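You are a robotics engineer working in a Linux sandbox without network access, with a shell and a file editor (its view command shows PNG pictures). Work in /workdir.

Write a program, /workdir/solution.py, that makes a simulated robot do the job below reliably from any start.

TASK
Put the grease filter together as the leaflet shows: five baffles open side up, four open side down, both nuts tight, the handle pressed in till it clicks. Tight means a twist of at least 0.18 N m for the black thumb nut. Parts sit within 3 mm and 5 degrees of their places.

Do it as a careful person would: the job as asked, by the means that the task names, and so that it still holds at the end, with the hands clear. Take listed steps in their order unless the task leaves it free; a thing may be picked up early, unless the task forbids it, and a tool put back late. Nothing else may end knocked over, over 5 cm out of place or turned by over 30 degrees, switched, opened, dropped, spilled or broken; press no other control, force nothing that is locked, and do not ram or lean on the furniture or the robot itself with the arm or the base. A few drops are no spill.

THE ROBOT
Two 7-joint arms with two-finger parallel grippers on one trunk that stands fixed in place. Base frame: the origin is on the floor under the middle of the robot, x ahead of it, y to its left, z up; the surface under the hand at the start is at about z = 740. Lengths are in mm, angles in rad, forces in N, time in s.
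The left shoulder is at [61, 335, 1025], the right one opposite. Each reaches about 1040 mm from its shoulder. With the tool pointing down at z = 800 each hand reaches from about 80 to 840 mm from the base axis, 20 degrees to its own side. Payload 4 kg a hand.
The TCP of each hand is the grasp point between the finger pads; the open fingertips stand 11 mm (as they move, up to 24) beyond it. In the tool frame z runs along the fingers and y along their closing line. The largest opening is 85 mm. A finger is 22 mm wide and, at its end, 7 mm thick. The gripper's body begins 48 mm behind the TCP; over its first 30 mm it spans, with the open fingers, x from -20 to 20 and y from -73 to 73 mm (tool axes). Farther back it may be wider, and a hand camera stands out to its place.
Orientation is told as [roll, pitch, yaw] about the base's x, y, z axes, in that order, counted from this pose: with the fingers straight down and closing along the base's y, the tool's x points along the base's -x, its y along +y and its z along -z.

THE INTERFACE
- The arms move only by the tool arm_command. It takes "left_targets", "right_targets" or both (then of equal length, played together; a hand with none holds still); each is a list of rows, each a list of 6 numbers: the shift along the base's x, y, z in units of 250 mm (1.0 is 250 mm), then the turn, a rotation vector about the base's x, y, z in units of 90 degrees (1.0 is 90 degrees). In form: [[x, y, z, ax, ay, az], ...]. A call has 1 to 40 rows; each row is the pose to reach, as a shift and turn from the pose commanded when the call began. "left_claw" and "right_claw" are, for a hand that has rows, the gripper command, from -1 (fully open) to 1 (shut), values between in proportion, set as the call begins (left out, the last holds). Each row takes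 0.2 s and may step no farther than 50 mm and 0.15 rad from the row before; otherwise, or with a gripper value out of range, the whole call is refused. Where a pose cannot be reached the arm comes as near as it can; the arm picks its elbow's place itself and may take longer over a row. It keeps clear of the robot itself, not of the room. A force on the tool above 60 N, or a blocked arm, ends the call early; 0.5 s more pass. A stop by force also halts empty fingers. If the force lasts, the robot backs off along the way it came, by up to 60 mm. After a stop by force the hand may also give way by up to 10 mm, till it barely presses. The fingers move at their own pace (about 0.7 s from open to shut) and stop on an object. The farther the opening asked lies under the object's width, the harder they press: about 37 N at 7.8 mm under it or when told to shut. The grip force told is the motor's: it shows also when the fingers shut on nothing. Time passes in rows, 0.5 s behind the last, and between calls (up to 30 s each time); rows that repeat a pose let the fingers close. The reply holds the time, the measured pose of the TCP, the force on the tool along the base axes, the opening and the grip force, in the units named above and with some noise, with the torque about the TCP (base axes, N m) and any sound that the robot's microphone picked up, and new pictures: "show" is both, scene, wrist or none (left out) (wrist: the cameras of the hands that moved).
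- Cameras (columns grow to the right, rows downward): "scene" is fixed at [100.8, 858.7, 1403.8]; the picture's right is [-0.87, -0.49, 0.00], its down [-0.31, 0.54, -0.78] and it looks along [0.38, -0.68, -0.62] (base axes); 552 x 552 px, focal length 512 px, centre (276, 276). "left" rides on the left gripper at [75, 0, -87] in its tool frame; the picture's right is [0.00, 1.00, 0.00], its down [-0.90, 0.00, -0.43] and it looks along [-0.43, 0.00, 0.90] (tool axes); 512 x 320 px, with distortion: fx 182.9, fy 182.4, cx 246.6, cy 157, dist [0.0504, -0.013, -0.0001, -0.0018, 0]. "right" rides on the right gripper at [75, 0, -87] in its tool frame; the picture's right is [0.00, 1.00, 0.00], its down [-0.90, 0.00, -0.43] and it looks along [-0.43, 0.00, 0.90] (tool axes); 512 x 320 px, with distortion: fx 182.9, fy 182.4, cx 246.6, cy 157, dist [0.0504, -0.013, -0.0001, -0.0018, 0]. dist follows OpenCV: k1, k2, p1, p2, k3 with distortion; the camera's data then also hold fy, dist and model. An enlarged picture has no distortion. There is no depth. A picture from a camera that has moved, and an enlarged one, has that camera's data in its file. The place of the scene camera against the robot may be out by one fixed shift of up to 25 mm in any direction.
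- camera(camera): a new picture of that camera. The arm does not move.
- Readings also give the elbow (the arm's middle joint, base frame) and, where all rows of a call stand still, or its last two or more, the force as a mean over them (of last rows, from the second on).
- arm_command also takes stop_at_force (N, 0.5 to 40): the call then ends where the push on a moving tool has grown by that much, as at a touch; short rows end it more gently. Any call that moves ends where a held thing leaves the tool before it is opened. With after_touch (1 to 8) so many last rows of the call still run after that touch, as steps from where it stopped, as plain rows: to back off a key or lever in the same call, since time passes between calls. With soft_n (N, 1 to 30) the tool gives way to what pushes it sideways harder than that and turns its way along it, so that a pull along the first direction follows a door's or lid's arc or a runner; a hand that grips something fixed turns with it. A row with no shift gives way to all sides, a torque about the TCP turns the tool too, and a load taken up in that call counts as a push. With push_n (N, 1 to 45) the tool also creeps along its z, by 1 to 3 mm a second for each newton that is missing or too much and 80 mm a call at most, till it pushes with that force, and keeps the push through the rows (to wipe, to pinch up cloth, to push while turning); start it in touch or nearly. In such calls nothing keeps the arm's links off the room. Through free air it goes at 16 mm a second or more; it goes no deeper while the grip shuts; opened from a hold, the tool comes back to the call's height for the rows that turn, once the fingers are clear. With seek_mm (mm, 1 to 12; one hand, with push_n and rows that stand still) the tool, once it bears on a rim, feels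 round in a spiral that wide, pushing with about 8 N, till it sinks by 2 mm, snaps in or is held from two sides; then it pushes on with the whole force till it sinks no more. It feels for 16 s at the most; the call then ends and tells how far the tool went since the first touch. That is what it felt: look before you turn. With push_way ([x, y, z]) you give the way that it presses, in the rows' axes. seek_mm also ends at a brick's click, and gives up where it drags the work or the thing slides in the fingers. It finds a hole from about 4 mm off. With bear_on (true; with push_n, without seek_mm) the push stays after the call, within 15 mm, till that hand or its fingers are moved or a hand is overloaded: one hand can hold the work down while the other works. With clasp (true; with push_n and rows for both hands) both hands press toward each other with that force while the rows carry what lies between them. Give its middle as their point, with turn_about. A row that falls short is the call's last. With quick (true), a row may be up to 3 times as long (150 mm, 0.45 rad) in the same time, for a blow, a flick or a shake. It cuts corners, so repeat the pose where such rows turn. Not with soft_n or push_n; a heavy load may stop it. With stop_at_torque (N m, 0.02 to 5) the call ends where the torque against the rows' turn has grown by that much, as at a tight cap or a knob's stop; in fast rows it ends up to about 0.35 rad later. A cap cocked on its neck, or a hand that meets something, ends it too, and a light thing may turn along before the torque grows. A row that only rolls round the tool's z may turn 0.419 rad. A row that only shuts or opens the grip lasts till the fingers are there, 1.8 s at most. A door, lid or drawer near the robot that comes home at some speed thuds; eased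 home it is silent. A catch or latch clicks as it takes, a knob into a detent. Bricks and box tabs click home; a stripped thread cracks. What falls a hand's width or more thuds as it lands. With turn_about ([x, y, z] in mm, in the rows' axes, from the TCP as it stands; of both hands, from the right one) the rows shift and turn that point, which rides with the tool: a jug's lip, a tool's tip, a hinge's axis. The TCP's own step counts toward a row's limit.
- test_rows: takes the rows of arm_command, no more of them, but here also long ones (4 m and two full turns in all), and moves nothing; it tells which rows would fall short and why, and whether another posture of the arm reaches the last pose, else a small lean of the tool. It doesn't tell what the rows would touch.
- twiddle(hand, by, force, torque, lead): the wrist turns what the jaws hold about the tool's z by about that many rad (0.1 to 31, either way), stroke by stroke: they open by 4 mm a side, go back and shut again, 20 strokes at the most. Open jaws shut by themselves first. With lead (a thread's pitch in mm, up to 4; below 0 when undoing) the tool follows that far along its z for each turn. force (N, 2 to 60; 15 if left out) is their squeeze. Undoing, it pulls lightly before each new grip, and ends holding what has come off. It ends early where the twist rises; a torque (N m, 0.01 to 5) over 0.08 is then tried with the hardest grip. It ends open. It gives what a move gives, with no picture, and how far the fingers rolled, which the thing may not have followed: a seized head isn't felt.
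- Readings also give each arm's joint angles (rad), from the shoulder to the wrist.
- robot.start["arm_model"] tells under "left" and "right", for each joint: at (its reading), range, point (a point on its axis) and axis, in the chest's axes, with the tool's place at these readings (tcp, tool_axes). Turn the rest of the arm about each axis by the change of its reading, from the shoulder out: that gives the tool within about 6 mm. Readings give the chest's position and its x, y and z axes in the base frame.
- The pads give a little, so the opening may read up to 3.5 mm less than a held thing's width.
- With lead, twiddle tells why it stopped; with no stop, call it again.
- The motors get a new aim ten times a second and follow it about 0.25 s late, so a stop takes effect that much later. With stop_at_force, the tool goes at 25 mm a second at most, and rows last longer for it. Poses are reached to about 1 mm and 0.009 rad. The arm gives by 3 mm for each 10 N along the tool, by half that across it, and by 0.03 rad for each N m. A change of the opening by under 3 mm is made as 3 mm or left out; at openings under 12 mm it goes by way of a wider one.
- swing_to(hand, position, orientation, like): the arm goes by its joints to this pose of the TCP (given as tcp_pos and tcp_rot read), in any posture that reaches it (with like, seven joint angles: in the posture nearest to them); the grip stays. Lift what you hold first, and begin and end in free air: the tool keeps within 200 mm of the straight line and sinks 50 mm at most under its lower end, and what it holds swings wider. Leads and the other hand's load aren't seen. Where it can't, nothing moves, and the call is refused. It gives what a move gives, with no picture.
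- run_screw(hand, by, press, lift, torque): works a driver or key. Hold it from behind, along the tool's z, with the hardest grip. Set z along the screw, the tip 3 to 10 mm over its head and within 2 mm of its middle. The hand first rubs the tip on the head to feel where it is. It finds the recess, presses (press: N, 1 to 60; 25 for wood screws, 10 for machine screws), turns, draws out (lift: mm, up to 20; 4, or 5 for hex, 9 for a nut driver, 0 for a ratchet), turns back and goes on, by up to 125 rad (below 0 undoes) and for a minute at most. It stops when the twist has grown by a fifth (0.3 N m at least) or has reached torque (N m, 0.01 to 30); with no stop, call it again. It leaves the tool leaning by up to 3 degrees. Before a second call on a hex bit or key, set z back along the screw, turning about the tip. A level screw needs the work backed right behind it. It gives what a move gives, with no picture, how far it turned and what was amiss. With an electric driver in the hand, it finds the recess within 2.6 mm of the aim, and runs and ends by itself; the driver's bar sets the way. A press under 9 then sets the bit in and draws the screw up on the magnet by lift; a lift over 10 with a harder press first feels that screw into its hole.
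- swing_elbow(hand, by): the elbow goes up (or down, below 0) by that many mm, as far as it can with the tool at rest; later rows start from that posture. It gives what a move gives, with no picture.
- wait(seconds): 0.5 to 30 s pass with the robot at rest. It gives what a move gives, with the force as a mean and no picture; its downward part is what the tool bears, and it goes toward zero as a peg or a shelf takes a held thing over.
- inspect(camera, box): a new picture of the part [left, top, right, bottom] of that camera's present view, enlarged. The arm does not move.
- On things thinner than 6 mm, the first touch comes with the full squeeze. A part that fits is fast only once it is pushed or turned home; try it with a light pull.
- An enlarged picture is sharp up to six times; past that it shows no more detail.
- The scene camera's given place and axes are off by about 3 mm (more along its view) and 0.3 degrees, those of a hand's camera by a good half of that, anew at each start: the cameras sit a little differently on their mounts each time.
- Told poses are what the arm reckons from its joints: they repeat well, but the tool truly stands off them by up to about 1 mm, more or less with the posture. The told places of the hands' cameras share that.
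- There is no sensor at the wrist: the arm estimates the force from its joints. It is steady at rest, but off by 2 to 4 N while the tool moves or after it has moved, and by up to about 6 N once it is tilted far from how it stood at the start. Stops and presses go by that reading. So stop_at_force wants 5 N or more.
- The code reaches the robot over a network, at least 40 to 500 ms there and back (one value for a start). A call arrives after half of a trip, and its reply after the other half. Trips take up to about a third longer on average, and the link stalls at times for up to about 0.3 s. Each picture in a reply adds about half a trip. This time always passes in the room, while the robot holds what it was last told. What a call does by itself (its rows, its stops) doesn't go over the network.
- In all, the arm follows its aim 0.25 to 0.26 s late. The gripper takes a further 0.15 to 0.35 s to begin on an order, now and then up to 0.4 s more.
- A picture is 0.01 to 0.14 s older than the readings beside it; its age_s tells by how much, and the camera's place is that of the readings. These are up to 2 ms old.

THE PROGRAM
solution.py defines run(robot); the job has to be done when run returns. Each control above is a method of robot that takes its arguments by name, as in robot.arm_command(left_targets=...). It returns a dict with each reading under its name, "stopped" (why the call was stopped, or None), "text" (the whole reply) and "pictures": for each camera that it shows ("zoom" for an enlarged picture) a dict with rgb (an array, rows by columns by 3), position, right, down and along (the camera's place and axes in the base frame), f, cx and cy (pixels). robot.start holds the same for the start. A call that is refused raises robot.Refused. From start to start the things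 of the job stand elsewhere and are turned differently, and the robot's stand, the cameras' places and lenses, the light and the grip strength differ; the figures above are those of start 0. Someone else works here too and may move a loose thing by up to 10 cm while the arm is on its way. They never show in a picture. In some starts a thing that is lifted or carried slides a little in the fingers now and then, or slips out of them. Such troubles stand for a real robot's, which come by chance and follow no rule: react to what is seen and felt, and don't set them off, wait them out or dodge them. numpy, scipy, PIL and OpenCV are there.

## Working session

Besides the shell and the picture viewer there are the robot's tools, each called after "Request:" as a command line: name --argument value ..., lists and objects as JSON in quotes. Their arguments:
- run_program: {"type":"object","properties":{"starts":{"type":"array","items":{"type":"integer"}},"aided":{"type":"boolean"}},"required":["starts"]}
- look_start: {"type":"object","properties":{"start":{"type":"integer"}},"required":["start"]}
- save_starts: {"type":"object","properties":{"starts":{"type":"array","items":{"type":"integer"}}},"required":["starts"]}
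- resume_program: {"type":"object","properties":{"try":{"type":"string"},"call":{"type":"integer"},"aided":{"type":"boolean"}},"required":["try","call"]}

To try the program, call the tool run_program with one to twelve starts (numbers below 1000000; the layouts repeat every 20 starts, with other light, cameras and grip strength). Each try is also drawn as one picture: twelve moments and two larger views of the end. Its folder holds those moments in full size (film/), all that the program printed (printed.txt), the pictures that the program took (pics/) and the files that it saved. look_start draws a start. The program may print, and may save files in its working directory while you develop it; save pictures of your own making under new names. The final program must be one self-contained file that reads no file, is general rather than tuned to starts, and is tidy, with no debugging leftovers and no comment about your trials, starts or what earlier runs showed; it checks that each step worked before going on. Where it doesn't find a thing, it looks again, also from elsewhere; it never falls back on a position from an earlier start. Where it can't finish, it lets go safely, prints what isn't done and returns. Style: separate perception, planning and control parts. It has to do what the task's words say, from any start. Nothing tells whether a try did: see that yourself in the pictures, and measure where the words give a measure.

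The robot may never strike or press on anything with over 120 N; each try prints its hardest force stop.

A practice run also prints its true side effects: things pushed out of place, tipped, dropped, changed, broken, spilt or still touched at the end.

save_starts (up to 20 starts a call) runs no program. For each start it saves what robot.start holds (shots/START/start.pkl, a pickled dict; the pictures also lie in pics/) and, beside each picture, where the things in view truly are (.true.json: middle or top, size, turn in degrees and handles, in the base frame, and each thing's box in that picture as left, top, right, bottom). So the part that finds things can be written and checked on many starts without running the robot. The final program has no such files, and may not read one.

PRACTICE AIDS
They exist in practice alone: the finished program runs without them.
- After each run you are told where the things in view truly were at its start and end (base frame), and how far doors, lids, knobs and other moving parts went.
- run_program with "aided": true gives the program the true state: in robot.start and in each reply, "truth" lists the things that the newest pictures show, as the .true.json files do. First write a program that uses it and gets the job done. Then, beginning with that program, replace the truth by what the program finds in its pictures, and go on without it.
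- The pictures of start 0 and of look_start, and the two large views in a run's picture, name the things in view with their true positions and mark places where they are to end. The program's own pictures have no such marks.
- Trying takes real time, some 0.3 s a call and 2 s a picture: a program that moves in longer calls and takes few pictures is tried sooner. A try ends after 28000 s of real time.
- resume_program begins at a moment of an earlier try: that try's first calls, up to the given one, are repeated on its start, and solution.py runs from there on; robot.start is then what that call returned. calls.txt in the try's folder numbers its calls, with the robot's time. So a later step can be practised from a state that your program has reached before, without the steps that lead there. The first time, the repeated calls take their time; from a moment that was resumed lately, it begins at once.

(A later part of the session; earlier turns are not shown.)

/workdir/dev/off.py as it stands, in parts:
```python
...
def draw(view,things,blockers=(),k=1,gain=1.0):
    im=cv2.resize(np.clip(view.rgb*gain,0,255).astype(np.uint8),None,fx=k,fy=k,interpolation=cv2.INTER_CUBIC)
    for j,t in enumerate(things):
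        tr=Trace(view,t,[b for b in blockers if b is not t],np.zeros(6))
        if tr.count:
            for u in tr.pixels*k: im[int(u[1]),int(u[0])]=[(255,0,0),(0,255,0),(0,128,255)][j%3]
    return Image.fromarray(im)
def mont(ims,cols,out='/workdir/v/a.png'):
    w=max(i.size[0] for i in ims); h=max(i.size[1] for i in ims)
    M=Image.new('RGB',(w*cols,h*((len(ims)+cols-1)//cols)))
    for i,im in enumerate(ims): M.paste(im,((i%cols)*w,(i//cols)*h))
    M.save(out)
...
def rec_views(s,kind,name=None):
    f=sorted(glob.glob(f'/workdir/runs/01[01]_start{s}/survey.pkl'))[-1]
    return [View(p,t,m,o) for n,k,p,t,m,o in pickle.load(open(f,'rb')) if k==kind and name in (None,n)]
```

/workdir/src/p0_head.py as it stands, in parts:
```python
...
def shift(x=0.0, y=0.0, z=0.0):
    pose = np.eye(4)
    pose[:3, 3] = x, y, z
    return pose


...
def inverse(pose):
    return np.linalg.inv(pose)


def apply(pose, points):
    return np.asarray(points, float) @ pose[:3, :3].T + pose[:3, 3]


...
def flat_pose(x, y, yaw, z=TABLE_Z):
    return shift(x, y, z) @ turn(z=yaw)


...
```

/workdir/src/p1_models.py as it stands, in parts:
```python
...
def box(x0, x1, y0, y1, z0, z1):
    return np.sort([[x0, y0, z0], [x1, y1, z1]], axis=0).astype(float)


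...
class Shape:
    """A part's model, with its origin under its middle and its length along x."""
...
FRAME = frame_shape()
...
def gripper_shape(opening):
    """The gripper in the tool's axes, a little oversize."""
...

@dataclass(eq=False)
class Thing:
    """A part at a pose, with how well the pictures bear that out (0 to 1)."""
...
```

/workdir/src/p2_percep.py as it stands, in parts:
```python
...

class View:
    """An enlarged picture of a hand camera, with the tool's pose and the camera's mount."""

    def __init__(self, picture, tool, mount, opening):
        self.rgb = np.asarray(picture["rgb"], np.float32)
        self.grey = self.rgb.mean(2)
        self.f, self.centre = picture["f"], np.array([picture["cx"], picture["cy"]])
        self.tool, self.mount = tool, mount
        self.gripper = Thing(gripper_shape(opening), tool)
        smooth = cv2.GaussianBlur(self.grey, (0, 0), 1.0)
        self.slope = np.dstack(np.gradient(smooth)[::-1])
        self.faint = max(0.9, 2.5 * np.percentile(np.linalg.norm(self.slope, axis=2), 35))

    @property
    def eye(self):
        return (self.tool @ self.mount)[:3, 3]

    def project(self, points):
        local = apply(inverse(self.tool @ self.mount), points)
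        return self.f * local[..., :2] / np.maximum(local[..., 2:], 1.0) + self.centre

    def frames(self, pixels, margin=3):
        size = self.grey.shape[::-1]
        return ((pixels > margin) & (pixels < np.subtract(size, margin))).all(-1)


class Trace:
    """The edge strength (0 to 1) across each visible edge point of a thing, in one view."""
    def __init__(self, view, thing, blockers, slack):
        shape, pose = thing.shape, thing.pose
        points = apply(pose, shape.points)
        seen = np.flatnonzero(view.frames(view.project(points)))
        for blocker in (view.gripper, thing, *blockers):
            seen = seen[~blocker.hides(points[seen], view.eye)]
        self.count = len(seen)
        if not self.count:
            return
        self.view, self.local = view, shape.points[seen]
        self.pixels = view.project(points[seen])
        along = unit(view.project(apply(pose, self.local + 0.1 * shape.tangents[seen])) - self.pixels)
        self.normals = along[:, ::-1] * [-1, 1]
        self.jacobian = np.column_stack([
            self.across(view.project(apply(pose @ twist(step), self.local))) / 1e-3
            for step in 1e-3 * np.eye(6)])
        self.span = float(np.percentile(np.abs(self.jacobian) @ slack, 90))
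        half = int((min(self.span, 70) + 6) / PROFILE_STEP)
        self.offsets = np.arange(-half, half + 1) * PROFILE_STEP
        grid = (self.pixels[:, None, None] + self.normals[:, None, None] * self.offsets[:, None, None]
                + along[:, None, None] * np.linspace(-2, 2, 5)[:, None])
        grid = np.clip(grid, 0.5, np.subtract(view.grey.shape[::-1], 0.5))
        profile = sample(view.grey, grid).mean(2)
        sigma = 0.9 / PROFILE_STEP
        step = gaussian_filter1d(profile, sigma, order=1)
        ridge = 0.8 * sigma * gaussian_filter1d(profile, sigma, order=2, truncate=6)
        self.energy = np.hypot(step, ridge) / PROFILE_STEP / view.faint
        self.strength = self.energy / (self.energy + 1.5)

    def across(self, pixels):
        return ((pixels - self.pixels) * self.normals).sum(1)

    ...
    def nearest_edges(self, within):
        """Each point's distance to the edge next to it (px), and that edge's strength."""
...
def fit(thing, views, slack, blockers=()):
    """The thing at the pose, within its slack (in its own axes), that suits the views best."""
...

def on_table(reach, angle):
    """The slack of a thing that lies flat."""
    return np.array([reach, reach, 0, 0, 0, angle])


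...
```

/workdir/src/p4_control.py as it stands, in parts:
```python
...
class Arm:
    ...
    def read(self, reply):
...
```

View /workdir/v/a.png

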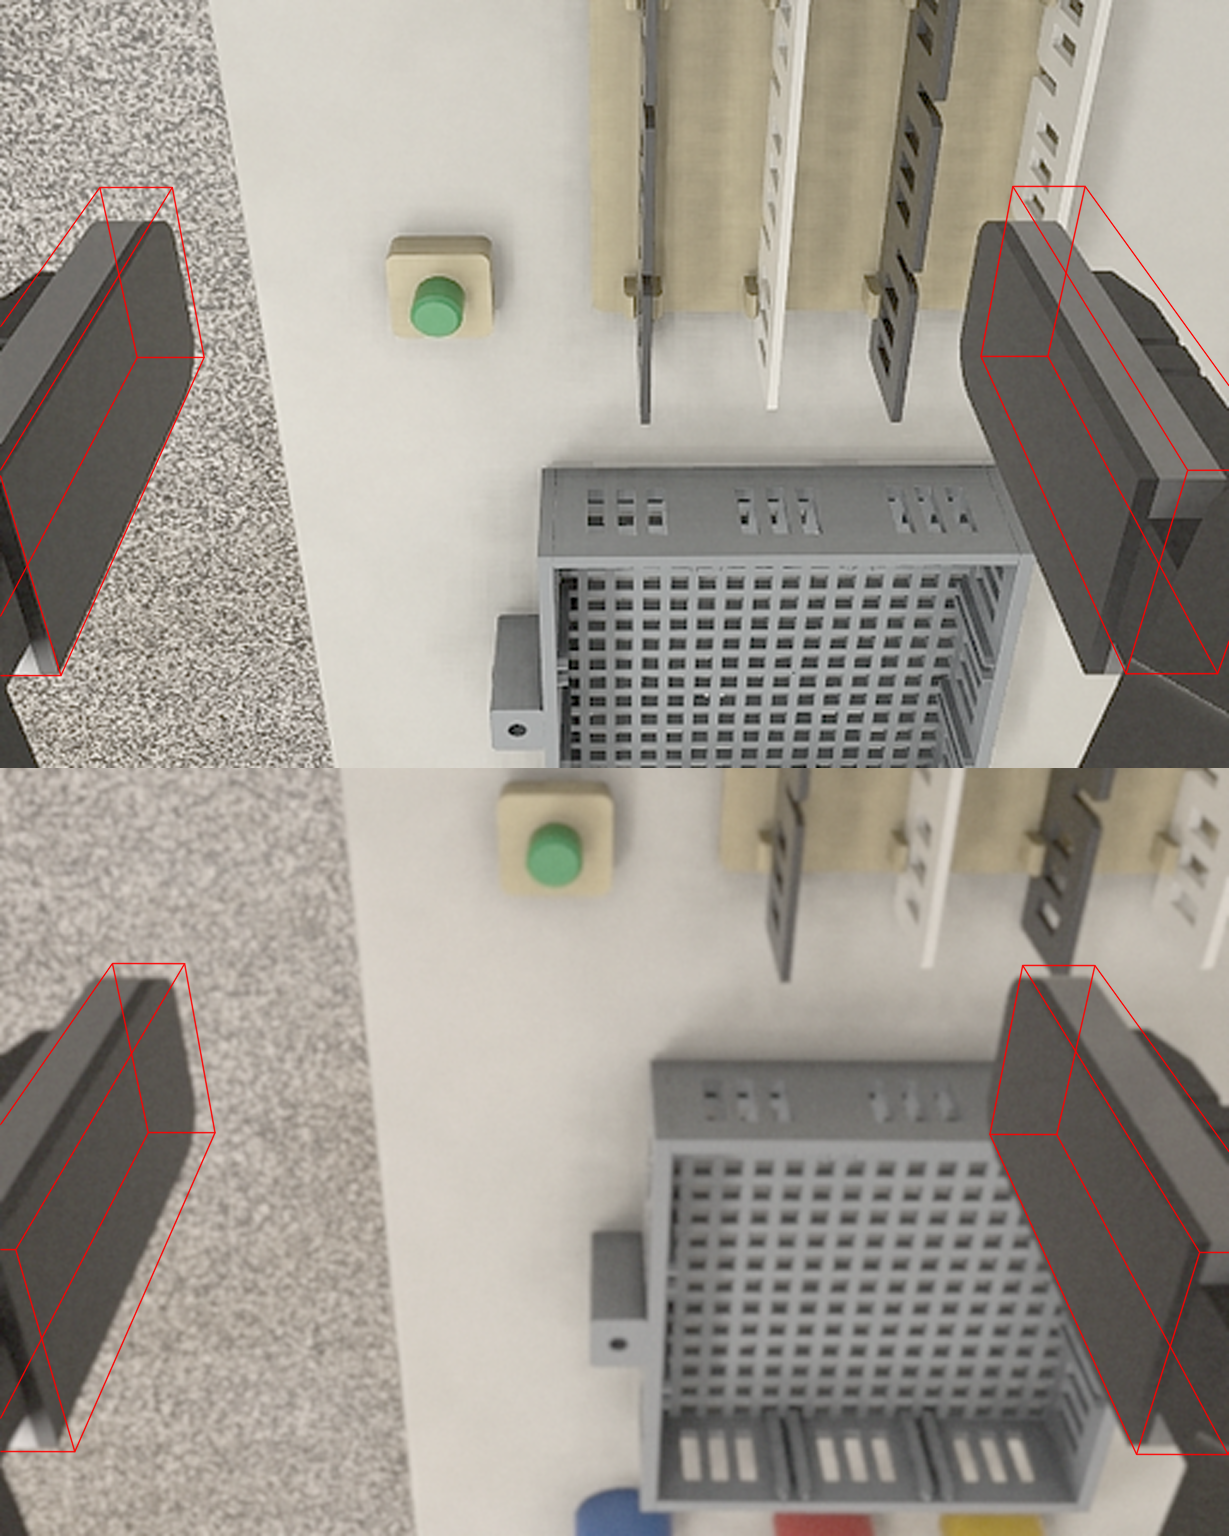

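```bash
cd /workdir; cat > dev/t6.py <<'E'
exec(open('/workdir/dev/off.py').read())
V=[(s,v) for s in (0,1,2,5,6,7,11,13,14,16,17,18) for v in rec_views(s,'fingers')]
for s,v in V: v.gripper=Thing(Shape('n',[],[box(0,.1,0,.1,900,901)]),np.eye(4))
def pads(p):
    a1,tip,x3,y4=p; h=42.65; L=[]
    for s in (1,-1):
        L+=[((a1,s*h,-22),(a1,s*h,3)),((-6,s*h,tip),(6,s*h,tip)),((x3,s*43.7,9),(x3,s*48,9)),((11,s*y4,-4),(11,s*y4,5))]
    return Shape('pads',L,[box(0,.1,0,.1,900,901)],spacing=0.7)
p=np.array([-11,11,9.5,49.5])
for it in range(4):
    sh=pads(p); R=[];D=[]
    for s,v in V:
        f=fit(Thing(sh,v.tool),[v],[4,4,5,0,0,0]); D.append(list((inverse(v.tool)@f.pose)[:3,3])+[f.support]); R.append(f)
    D=np.array(D); print(p,'mean',D.mean(0),'sd',D.std(0))
    # model update with zero mean shift
    m=D[:,:3].mean(0); A=[];b=[]
    for (s,v),f in zip(V,R):
        tr=Trace(v,f,[],np.zeros(6)); d,st=tr.nearest_edges(2.5)
        if tr.count!=len(sh.points): continue
        J=np.column_stack([tr.across(v.project(apply(f.pose,pads(p+0.01*e).points)))/0.01 for e in np.eye(4)])
        w=st**2/(1+(d/2)**2); A.append(J*w[:,None]); b.append((d+tr.jacobian[:,:3]@m)*w)
    p=p+np.linalg.lstsq(np.vstack(A),np.concatenate(b),rcond=None)[0]
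for i in range(0,len(V),2): print(V[i][0],D[i],D[i+1],V[i][1].mount[:3,3],V[i][1].mount[:3,3]-D[i,:3])
mont([draw(V[i][1],[R[i]],k=1,gain=1.3) for i in range(0,24,4)],2)
E
python3 dev/t6.py
```

```text
[-11.   11.    9.5  49.5] mean [0.38 0.21 0.22 0.8 ] sd [1.46 1.5  2.04 0.05]
[-10.62  11.15  10.26  49.58] mean [-0.    0.22 -0.23  0.89] sd [1.47 1.5  1.74 0.06]
[-10.62  10.87  10.2   49.51] mean [ 0.01  0.22 -0.    0.91] sd [1.47 1.5  1.73 0.06]
[-10.61  10.86  10.23  49.49] mean [ 0.01  0.22 -0.01  0.91] sd [1.47 1.5  1.73 0.06]
0 [-3.69 -1.76  2.47  0.95] [-3.7  -1.75  2.48  0.97] [ 73.9  -0.2 -87.1] [ 77.59   1.56 -89.57]
0 [ 0.37 -1.51 -1.35  0.81] [ 0.35 -1.48 -0.76  0.82] [ 74.5    0.75 -88.  ] [ 74.13   2.26 -86.65]
1 [-0.33  1.81  1.38  0.98] [-0.33  1.81  1.39  0.97] [ 74.4  -0.7 -87.1] [ 74.73  -2.51 -88.48]
1 [ 0.97 -0.36 -1.88  0.9 ] [ 0.96 -0.37 -1.96  0.93] [ 74.9   0.7 -87.8] [ 73.93   1.06 -85.92]
2 [ 0.8  -1.09 -0.47  0.88] [ 0.88 -1.06 -0.4   0.83] [ 74.82  -1.1  -87.05] [ 74.02  -0.01 -86.59]
2 [-1.41  2.39 -2.41  0.95] [-1.41  2.37 -2.4   0.95] [ 74.58  -0.2  -88.05] [ 75.98  -2.59 -85.64]
5 [ 0.55 -0.51  1.22  0.88] [ 0.56 -0.49  1.    0.95] [ 75.03  -1.2  -87.15] [ 74.48  -0.69 -88.37]
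5 [-1.56  1.05 -0.56  0.87] [-1.59  1.05 -0.55  0.88] [ 74.   -0.2 -88.1] [ 75.56  -1.25 -87.54]
6 [-0.87  0.22 -1.67  0.9 ] [-0.86  0.21 -1.68  0.9 ] [ 74.7   1.3 -87.3] [ 75.57   1.08 -85.63]
6 [-0.21  0.28 -1.72  0.96] [-0.27  0.26 -1.83  0.96] [ 75.8   0.4 -87.7] [ 76.01   0.12 -85.98]
7 [-1.05 -1.24  2.71  0.94] [-1.03 -1.25  2.75  0.89] [ 74.5   -1.05 -86.8 ] [ 75.56   0.19 -89.51]
7 [-1.31  1.16  0.36  0.94] [-1.34  1.14  0.41  0.93] [ 74.2   0.4 -88. ] [ 75.51  -0.76 -88.36]
11 [ 3.77  0.2  -0.48  0.95] [ 3.78  0.19 -0.48  0.95] [ 76.2   -1.21 -86.8 ] [ 72.43  -1.41 -86.32]
11 [-0.69 -1.59 -2.41  0.93] [-0.72 -1.58 -2.44  0.92] [ 74.4   -0.25 -88.  ] [ 75.09   1.34 -85.59]
13 [ 0.2  -1.82  2.56  0.89] [ 0.22 -1.81  2.53  0.93] [ 75.8  -0.7 -87.2] [ 75.6    1.12 -89.76]
13 [ 0.56  1.32 -0.17  0.9 ] [ 0.58  1.32 -0.14  0.94] [ 74.7   -0.52 -87.8 ] [ 74.14  -1.85 -87.63]
14 [-0.44  3.81  1.66  0.81] [-0.43  3.81  1.66  0.83] [ 75.43   1.2  -87.25] [ 75.87  -2.61 -88.91]
14 [ 2.81 -1.81  2.48  0.65] [ 2.8  -1.82  1.79  0.71] [ 76.   -0.2 -88. ] [ 73.19   1.61 -90.48]
16 [-1.11  2.2   0.65  0.97] [-1.1   2.2   0.69  0.93] [ 74.96   1.46 -87.28] [ 76.07  -0.73 -87.93]
16 [ 0.53  1.44 -2.1   0.94] [ 0.47  1.43 -2.1   0.94] [ 75.8    0.25 -88.  ] [ 75.27  -1.19 -85.9 ]
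17 [-0.12  0.63  2.2   0.89] [-0.07  0.68  2.17  0.92] [ 75.    -1.27 -87.1 ] [ 75.13  -1.91 -89.3 ]
17 [-0.   -1.07 -0.67  0.92] [ 0.02 -1.08 -0.69  0.91] [ 74.1   0.  -88. ] [ 74.1    1.07 -87.33]
18 [1.4  0.63 0.79 0.96] [1.39 0.63 0.79 0.97] [ 76.3    0.55 -87.1 ] [ 74.9   -0.07 -87.89]
18 [ 1.13  0.89 -2.62  0.91] [ 1.11  0.89 -2.62  0.92] [ 75.4   -0.75 -87.8 ] [ 74.27  -1.64 -85.18]
```

```bash
cd /workdir; cat >> dev/t6.py <<'E'
mont([draw(V[i][1],[R[i]],k=1,gain=1.8) for i in (2,3,32,34,35,8)],2)
E
python3 dev/t6.py > /dev/null
```

```text
(no output)
```

View /workdir/v/a.png

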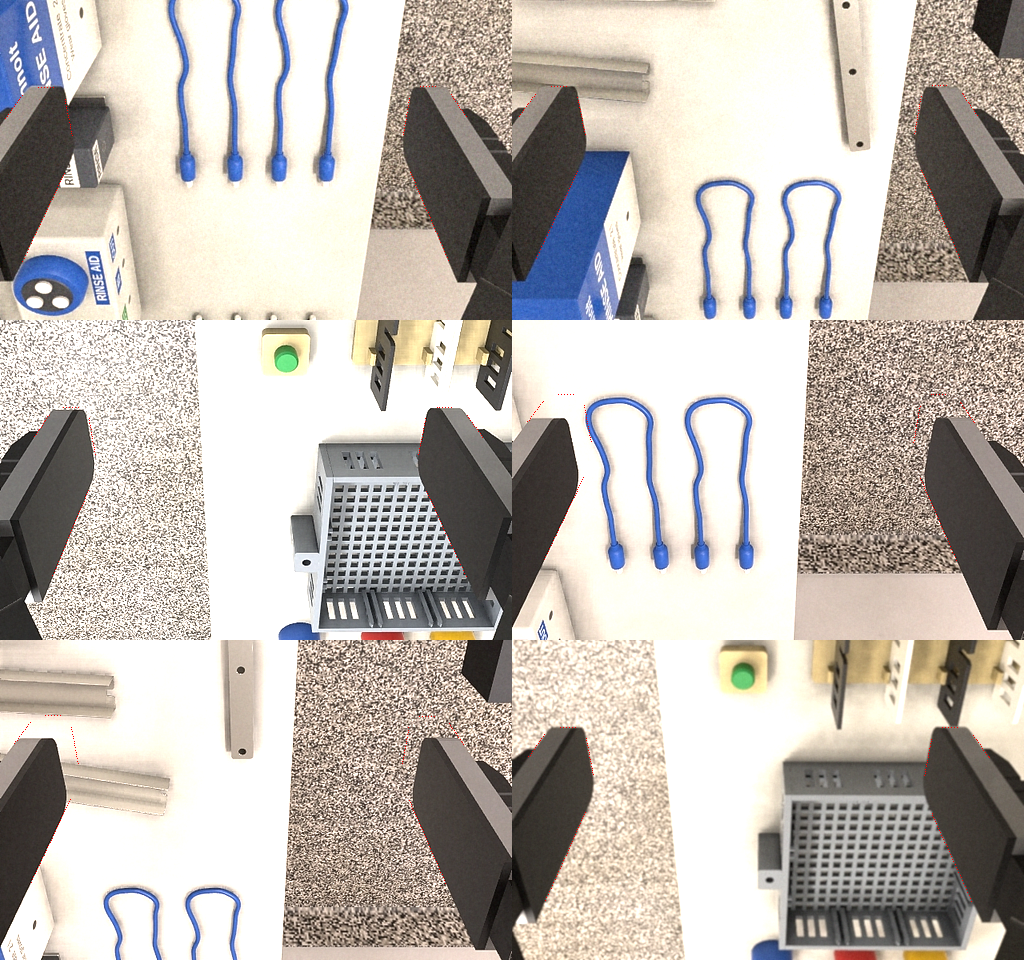

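```bash
cd /workdir; cat > dev/t6.py <<'E'
exec(open('/workdir/dev/off.py').read())
V=[]
for s in (0,1,2,5,6,7,11,13,14,16,17,18):
  for n in ('right','left'):
    vs=rec_views(s,'fingers',n); g=np.max([cv2.GaussianBlur(v.rgb,(0,0),0.8) for v in vs],0)
    g=np.minimum(g,0.6*np.percentile(g,75))
    v=View(dict(rgb=g,f=vs[0].f,cx=vs[0].centre[0],cy=vs[0].centre[1]),np.eye(4),vs[0].mount,85); V.append((s,v))
for s,v in V: v.gripper=Thing(Shape('n',[],[box(0,.1,0,.1,900,901)]),np.eye(4)); v.faint=3
def pads(p):
    a1,tip,x3,y4=p; h=42.65; L=[]
    for s in (1,-1):
        L+=[((a1,s*h,-18),(a1,s*h,3)),((-6,s*h,tip),(6,s*h,tip)),((x3,s*43.7,9),(x3,s*48,9)),((11,s*y4,-4),(11,s*y4,5))]
    return Shape('pads',L,[box(0,.1,0,.1,900,901)],spacing=0.7)
p=np.array([-10.6,10.9,10.2,49.5])
for it in range(3):
    sh=pads(p); R=[];D=[]
    for s,v in V:
        f=fit(Thing(sh,v.tool),[v],[6,6,6,0,0,0]);f=fit(f,[v],[1,1,1,0,0,0]); D.append(list((inverse(v.tool)@f.pose)[:3,3])+[f.support]); R.append(f)
    D=np.array(D); print(p,'mean',D.mean(0),'sd',D.std(0))
    m=D[:,:3].mean(0); A=[];b=[]
    for (s,v),f in zip(V,R):
        tr=Trace(v,f,[],np.zeros(6)); d,st=tr.nearest_edges(2.5)
        if tr.count!=len(sh.points): continue
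        J=np.column_stack([tr.across(v.project(apply(f.pose,pads(p+0.01*e).points)))/0.01 for e in np.eye(4)])
        w=st**2/(1+(d/2)**2); A.append(J*w[:,None]); b.append((d+tr.jacobian[:,:3]@m)*w)
    p=p+np.linalg.lstsq(np.vstack(A),np.concatenate(b),rcond=None)[0]
for i in range(0,len(V)): print(V[i][0],D[i],V[i][1].mount[:3,3]-D[i,:3])
E
python3 dev/t6.py
```

```text
[-10.6  10.9  10.2  49.5] mean [-0.04  0.11 -0.56  0.84] sd [1.37 1.68 1.72 0.07]
[-10.6   10.36   9.73  49.33] mean [ 0.17  0.2  -0.17  0.87] sd [1.47 1.5  2.19 0.05]
[-10.42  10.19   9.77  49.4 ] mean [ 0.01  0.2  -0.02  0.87] sd [1.47 1.49 2.19 0.06]
0 [-3.71 -1.74  2.93  0.95] [ 77.61   1.54 -90.03]
0 [ 0.32 -1.47 -0.45  0.76] [ 74.18   2.22 -87.55]
1 [-0.27  1.82  1.7   0.94] [ 74.67  -2.52 -88.8 ]
1 [ 0.86 -0.38 -1.31  0.94] [ 74.04   1.08 -86.49]
2 [ 0.82 -1.16 -0.03  0.82] [ 74.     0.05 -87.02]
2 [-1.43  2.33 -1.95  0.83] [ 76.01  -2.53 -86.1 ]
5 [ 0.62 -0.49  1.37  0.92] [ 74.4   -0.71 -88.52]
5 [-1.57  0.99 -0.06  0.8 ] [ 75.57  -1.19 -88.04]
6 [-0.7   0.26 -1.63  0.83] [ 75.4    1.04 -85.67]
6 [-0.32  0.27 -1.5   0.85] [ 76.12   0.13 -86.2 ]
7 [-1.11 -1.27  3.04  0.9 ] [ 75.61   0.22 -89.84]
7 [-1.36  1.11  0.78  0.9 ] [ 75.56  -0.71 -88.78]
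11 [ 3.78  0.19 -0.09  0.95] [ 72.42  -1.41 -86.71]
11 [-0.82 -1.6  -1.82  0.8 ] [ 75.22   1.35 -86.18]
13 [ 0.31 -1.84  2.84  0.87] [ 75.49   1.14 -90.04]
13 [0.63 1.27 0.29 0.83] [ 74.07  -1.79 -88.09]
14 [-0.49  3.76  1.72  0.82] [ 75.91  -2.56 -88.97]
14 [ 2.77 -1.88 -7.09  0.81] [ 73.23   1.68 -80.91]
16 [-1.09  2.2   1.06  0.94] [ 76.05  -0.73 -88.34]
16 [ 0.55  1.39 -1.66  0.89] [ 75.25  -1.14 -86.34]
17 [-0.09  0.62  2.53  0.91] [ 75.1   -1.89 -89.63]
17 [ 0.05 -1.13 -0.26  0.9 ] [ 74.05   1.13 -87.74]
18 [1.38 0.63 1.22 0.95] [ 74.92  -0.07 -88.32]
18 [ 1.04  0.86 -2.18  0.86] [ 74.36  -1.61 -85.62]
```

```bash
cd /workdir; python3 - <<'E'
p='src/p1_models.py'; s=open(p).read()
s=s.replace('''@dataclass(eq=False)
class Thing''','''def pads_shape():
    """The outline of the fully open finger pads, as the hand camera sees it, in the tool's axes."""
    lines = []
    for s in (1, -1):
        lines += [((-10.7, s * 42.65, -18), (-10.7, s * 42.65, 3)), ((11, s * 49.5, -4), (11, s * 49.5, 5)),
                  ((-6, s * 42.65, 10.8), (6, s * 42.65, 10.8)), ((10.1, s * 43.7, 9), (10.1, s * 48, 9))]
    return Shape("pads", lines, [box(-1, 1, -1, 1, -60, -59)], spacing=0.7)


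@dataclass(eq=False)
class Thing''')
open(p,'w').write(s)
p='src/p2_percep.py'; s=open(p).read()
s=s.replace('''class View:
    """An enlarged picture of a hand camera, with the tool's pose and the camera's mount."""

    def __init__(self, picture, tool, mount, opening):
        self.rgb = np.asarray(picture["rgb"], np.float32)
        self.grey = self.rgb.mean(2)
        self.f, self.centre = picture["f"], np.array([picture["cx"], picture["cy"]])
        self.tool, self.mount = tool, mount
        self.gripper = Thing(gripper_shape(opening), tool)
''','''class View:
    """An enlarged picture of a hand camera, with the tool's pose and the camera's mount."""

    def __init__(self, picture, tool, mount, opening=None):
        self.picture, self.rgb = picture, np.asarray(picture["rgb"], np.float32)
        self.grey = self.rgb.mean(2)
        self.f, self.centre = picture["f"], np.array([picture["cx"], picture["cy"]])
        self.tool, self.mount = tool, mount
        self.blockers = [] if opening is None else [Thing(gripper_shape(opening), tool)]
''')
s=s.replace("for blocker in (view.gripper, thing, *blockers):","for blocker in (*view.blockers, thing, *blockers):")
s=s.replace('''def on_table(''','''def true_mount(views):
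    """Where the camera sits on the tool, from its views of the open fingers over changing ground."""
    brightest = np.max([cv2.GaussianBlur(view.rgb, (0, 0), 0.8) for view in views], axis=0)
    silhouette = np.minimum(brightest, 0.6 * np.percentile(brightest, 75))
    view = View({**views[0].picture, "rgb": silhouette}, np.eye(4), views[0].mount)
    view.faint = 3.0
    fits = [fit(Thing(pads_shape(), shift(z=z)), [view], [5, 5, 4, 0, 0, 0]) for z in (-6, 0, 6)]
    pads = fit(max(fits, key=lambda thing: thing.support), [view], [1, 1, 1, 0, 0, 0])
    return inverse(pads.pose) @ view.mount if pads.support > 0.6 else view.mount


def on_table(''')
open(p,'w').write(s)
E
cat >> dev/off.py <<'E'
def cal_views(s):
    out={}
    for n in ('right','left'):
        m=true_mount(rec_views(s,'fingers',n)); out[n]=rec_views(s,'survey',n)
        for v in out[n]: v.told=v.mount; v.mount=m
    return out
FR={0:(489,-54,177),1:(550,-22,91),2:(572,55,2),3:(518,69,170),4:(663,115,177),5:(579,-92,175),6:(505,82,92),7:(559,29,90),8:(546,78,96),9:(485,22,88),10:(664,54,90),11:(528,-79,80),12:(502,-26,88),13:(540,121,165),14:(650,34,178),15:(425,111,89),16:(609,-58,87),17:(572,80,92),18:(449,56,1.5),19:(548,88,85)}
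def frame0(s): x,y,a=FR[s%20]; return Thing(FRAME,flat_pose(x,y,np.radians(a)))
E
cat > dev/t7.py <<'E'
exec(open('/workdir/dev/off.py').read())
for s in (0,1,2,5,6,7,11,13,14,16,17,18):
    C=cal_views(s); o=[]
    for cal in (1,0):
        for n in C:
            if not cal:
                for v in C[n]: v.mount=v.told
            f=fit(frame0(s),C[n],[7,7,7,0,0,0.04]); f=fit(f,C[n],[2,2,3,0,0,0.01]); o.append('%6.1f %6.1f %5.1f %.2f |'%(*f.at,f.support))
    print(s,*o)
E
python3 dev/t7.py
```

```text
0  489.7  -50.7 739.0 0.78 |  488.0  -51.8 739.4 0.77 |  488.0  -54.2 736.7 0.78 |  489.5  -52.3 740.3 0.77 |
1  550.2  -19.8 738.6 0.70 |  549.7  -20.5 738.7 0.78 |  552.1  -19.9 737.5 0.70 |  550.1  -21.6 740.6 0.78 |
2  575.5   53.6 738.8 0.72 |  573.3   53.6 738.6 0.73 |  574.3   54.6 739.4 0.72 |  570.9   54.9 741.0 0.73 |
5  579.9  -93.3 738.8 0.75 |  579.5  -93.8 736.8 0.84 |  579.4  -92.4 738.1 0.75 |  578.5  -92.4 737.5 0.84 |
6  505.4   81.4 737.7 0.65 |  505.6   81.7 738.1 0.75 |  505.7   80.7 740.0 0.65 |  505.3   81.8 740.2 0.75 |
7  561.0   29.8 739.2 0.77 |  559.3   28.2 738.4 0.74 |  559.8   28.9 736.7 0.77 |  558.2   29.3 738.3 0.74 |
11  525.2  -81.8 739.1 0.79 |  526.3  -79.8 738.7 0.81 |  525.4  -77.8 739.8 0.79 |  527.9  -79.2 741.1 0.81 |
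13  542.6  122.8 738.7 0.73 |  541.4  122.0 738.1 0.74 |  540.8  123.3 736.5 0.73 |  540.2  121.2 738.5 0.74 |
14  645.0   34.2 738.2 0.78 |  648.3   32.6 738.1 0.76 |  648.8   34.0 737.8 0.78 |  650.1   29.7 745.8 0.76 |
16  606.8  -57.5 739.6 0.61 |  605.2  -56.8 737.5 0.75 |  609.0  -58.6 739.2 0.62 |  603.8  -57.5 739.8 0.75 |
17  570.5   81.4 737.8 0.69 |  571.0   79.9 737.8 0.74 |  571.0   81.5 735.9 0.69 |  572.1   79.7 738.8 0.74 |
18  447.7   58.2 739.0 0.81 |  450.2   56.9 739.2 0.78 |  448.3   59.8 738.5 0.81 |  449.3   55.7 742.0 0.78 |
```

```bash
cd /workdir; sed -n '/^def run/,$p' runs/006_start8/solution.py
```

```text
def run(robot):
    b=Bot2(robot)
    def baffle(h,x,y,a,slot,off,zs):
        a=np.radians(a); n=np.array([-np.sin(a),np.cos(a),0]); P=np.array([x,y,740.])+n*off
        w=14 if off else 46
        b.go(h,P+Z*110,rpy=[0,0,a],w=w); b.go(h,P+Z*50); b.go(h,P+Z*(28 if off else 27),stop_at_force=8)
        b.go(h,w=0,hold=2); b.go(h,P+Z*110); b.st(h,'lift')
        Q=F+N*(slot+off)
        b.go(h,Q+Z*110,rpy=[0,0,A]); b.go(h,Q+Z*72); b.go(h,Q+Z*((28 if off else 27)+zs-1),stop_at_force=8); b.st(h,'in')
        b.go(h,w=10 if off else 43,hold=2); b.go(h,Q+Z*130)
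    b.go('right',[450,-330,1000])
    baffle('left',566,270,4,-100,17.4,3)
    baffle('left',565,330,0,100,-17.4,3)
    baffle('left',558,389,-3,-50,0,3)
    baffle('left',580,454,1,50,0,3)
    baffle('left',592,614,-18,0,0,3)
    b.go('left',[450,450,950])
    baffle('right',514,-109,1,75,0,11.7)
    baffle('right',595,-163,0,25,0,11.7)
    baffle('right',617,-245,1,-25,0,11.7)
    baffle('right',534,-361,0,-75,0,11.7)
    b.go('right',F+Z*170,w=85,show='wrist'); b.save('full',b.last)
    b.go('right',[450,-330,950])
    h='left'; P=np.array([392,389,740.])
    b.go(h,P+Z*110,rpy=[0,0,np.radians(102)],w=36); b.go(h,P+Z*50); b.go(h,P+Z*27,stop_at_force=8); b.go(h,w=0,hold=2); b.go(h,P+Z*110,hold=3); b.st(h,'lift')
    b.go(h,F+Z*110,rpy=[0,0,A+np.pi/2]); b.go(h,F+Z*88,show='wrist'); b.save('barhover',b.last); b.st(h,'hover')
    b.go(h,F+Z*56,stop_at_force=8,show='wrist'); b.save('barin',b.last); b.st(h,'in')
    b.go(h,w=36,hold=2); b.go(h,F+Z*150,show='wrist'); b.save('barout',b.last)
    P=np.array([357,142,740.])
    b.go(h,P+Z*110,rpy=[0,0,0],w=42); b.go(h,P+Z*50); b.go(h,P+Z*27,stop_at_force=8); b.go(h,w=0,hold=2); b.go(h,P+Z*110,hold=3); b.st(h,'lift')
    b.zoom(h,[187,120,307,195],'nuthand')
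    Q=F+N*127
    b.go(h,Q+Z*110,rpy=[0,0,0]); b.go(h,Q+Z*90); b.zoom(h,[187,120,307,195],'nuthover')
    b.go(h,Q+Z*66,stop_at_force=6); b.st(h,'nut touch'); b.extra(); b.zoom(h,[187,120,307,195],'nuttouch')
    for k in range(4):
        b.last=robot.twiddle(hand=h,by=31,lead=1.0,torque=0.25); b.st(h,'tw'); b.extra(); b.zoom(h,[187,120,307,195],f'nut{k}')
        if b.last['stopped']: break
```

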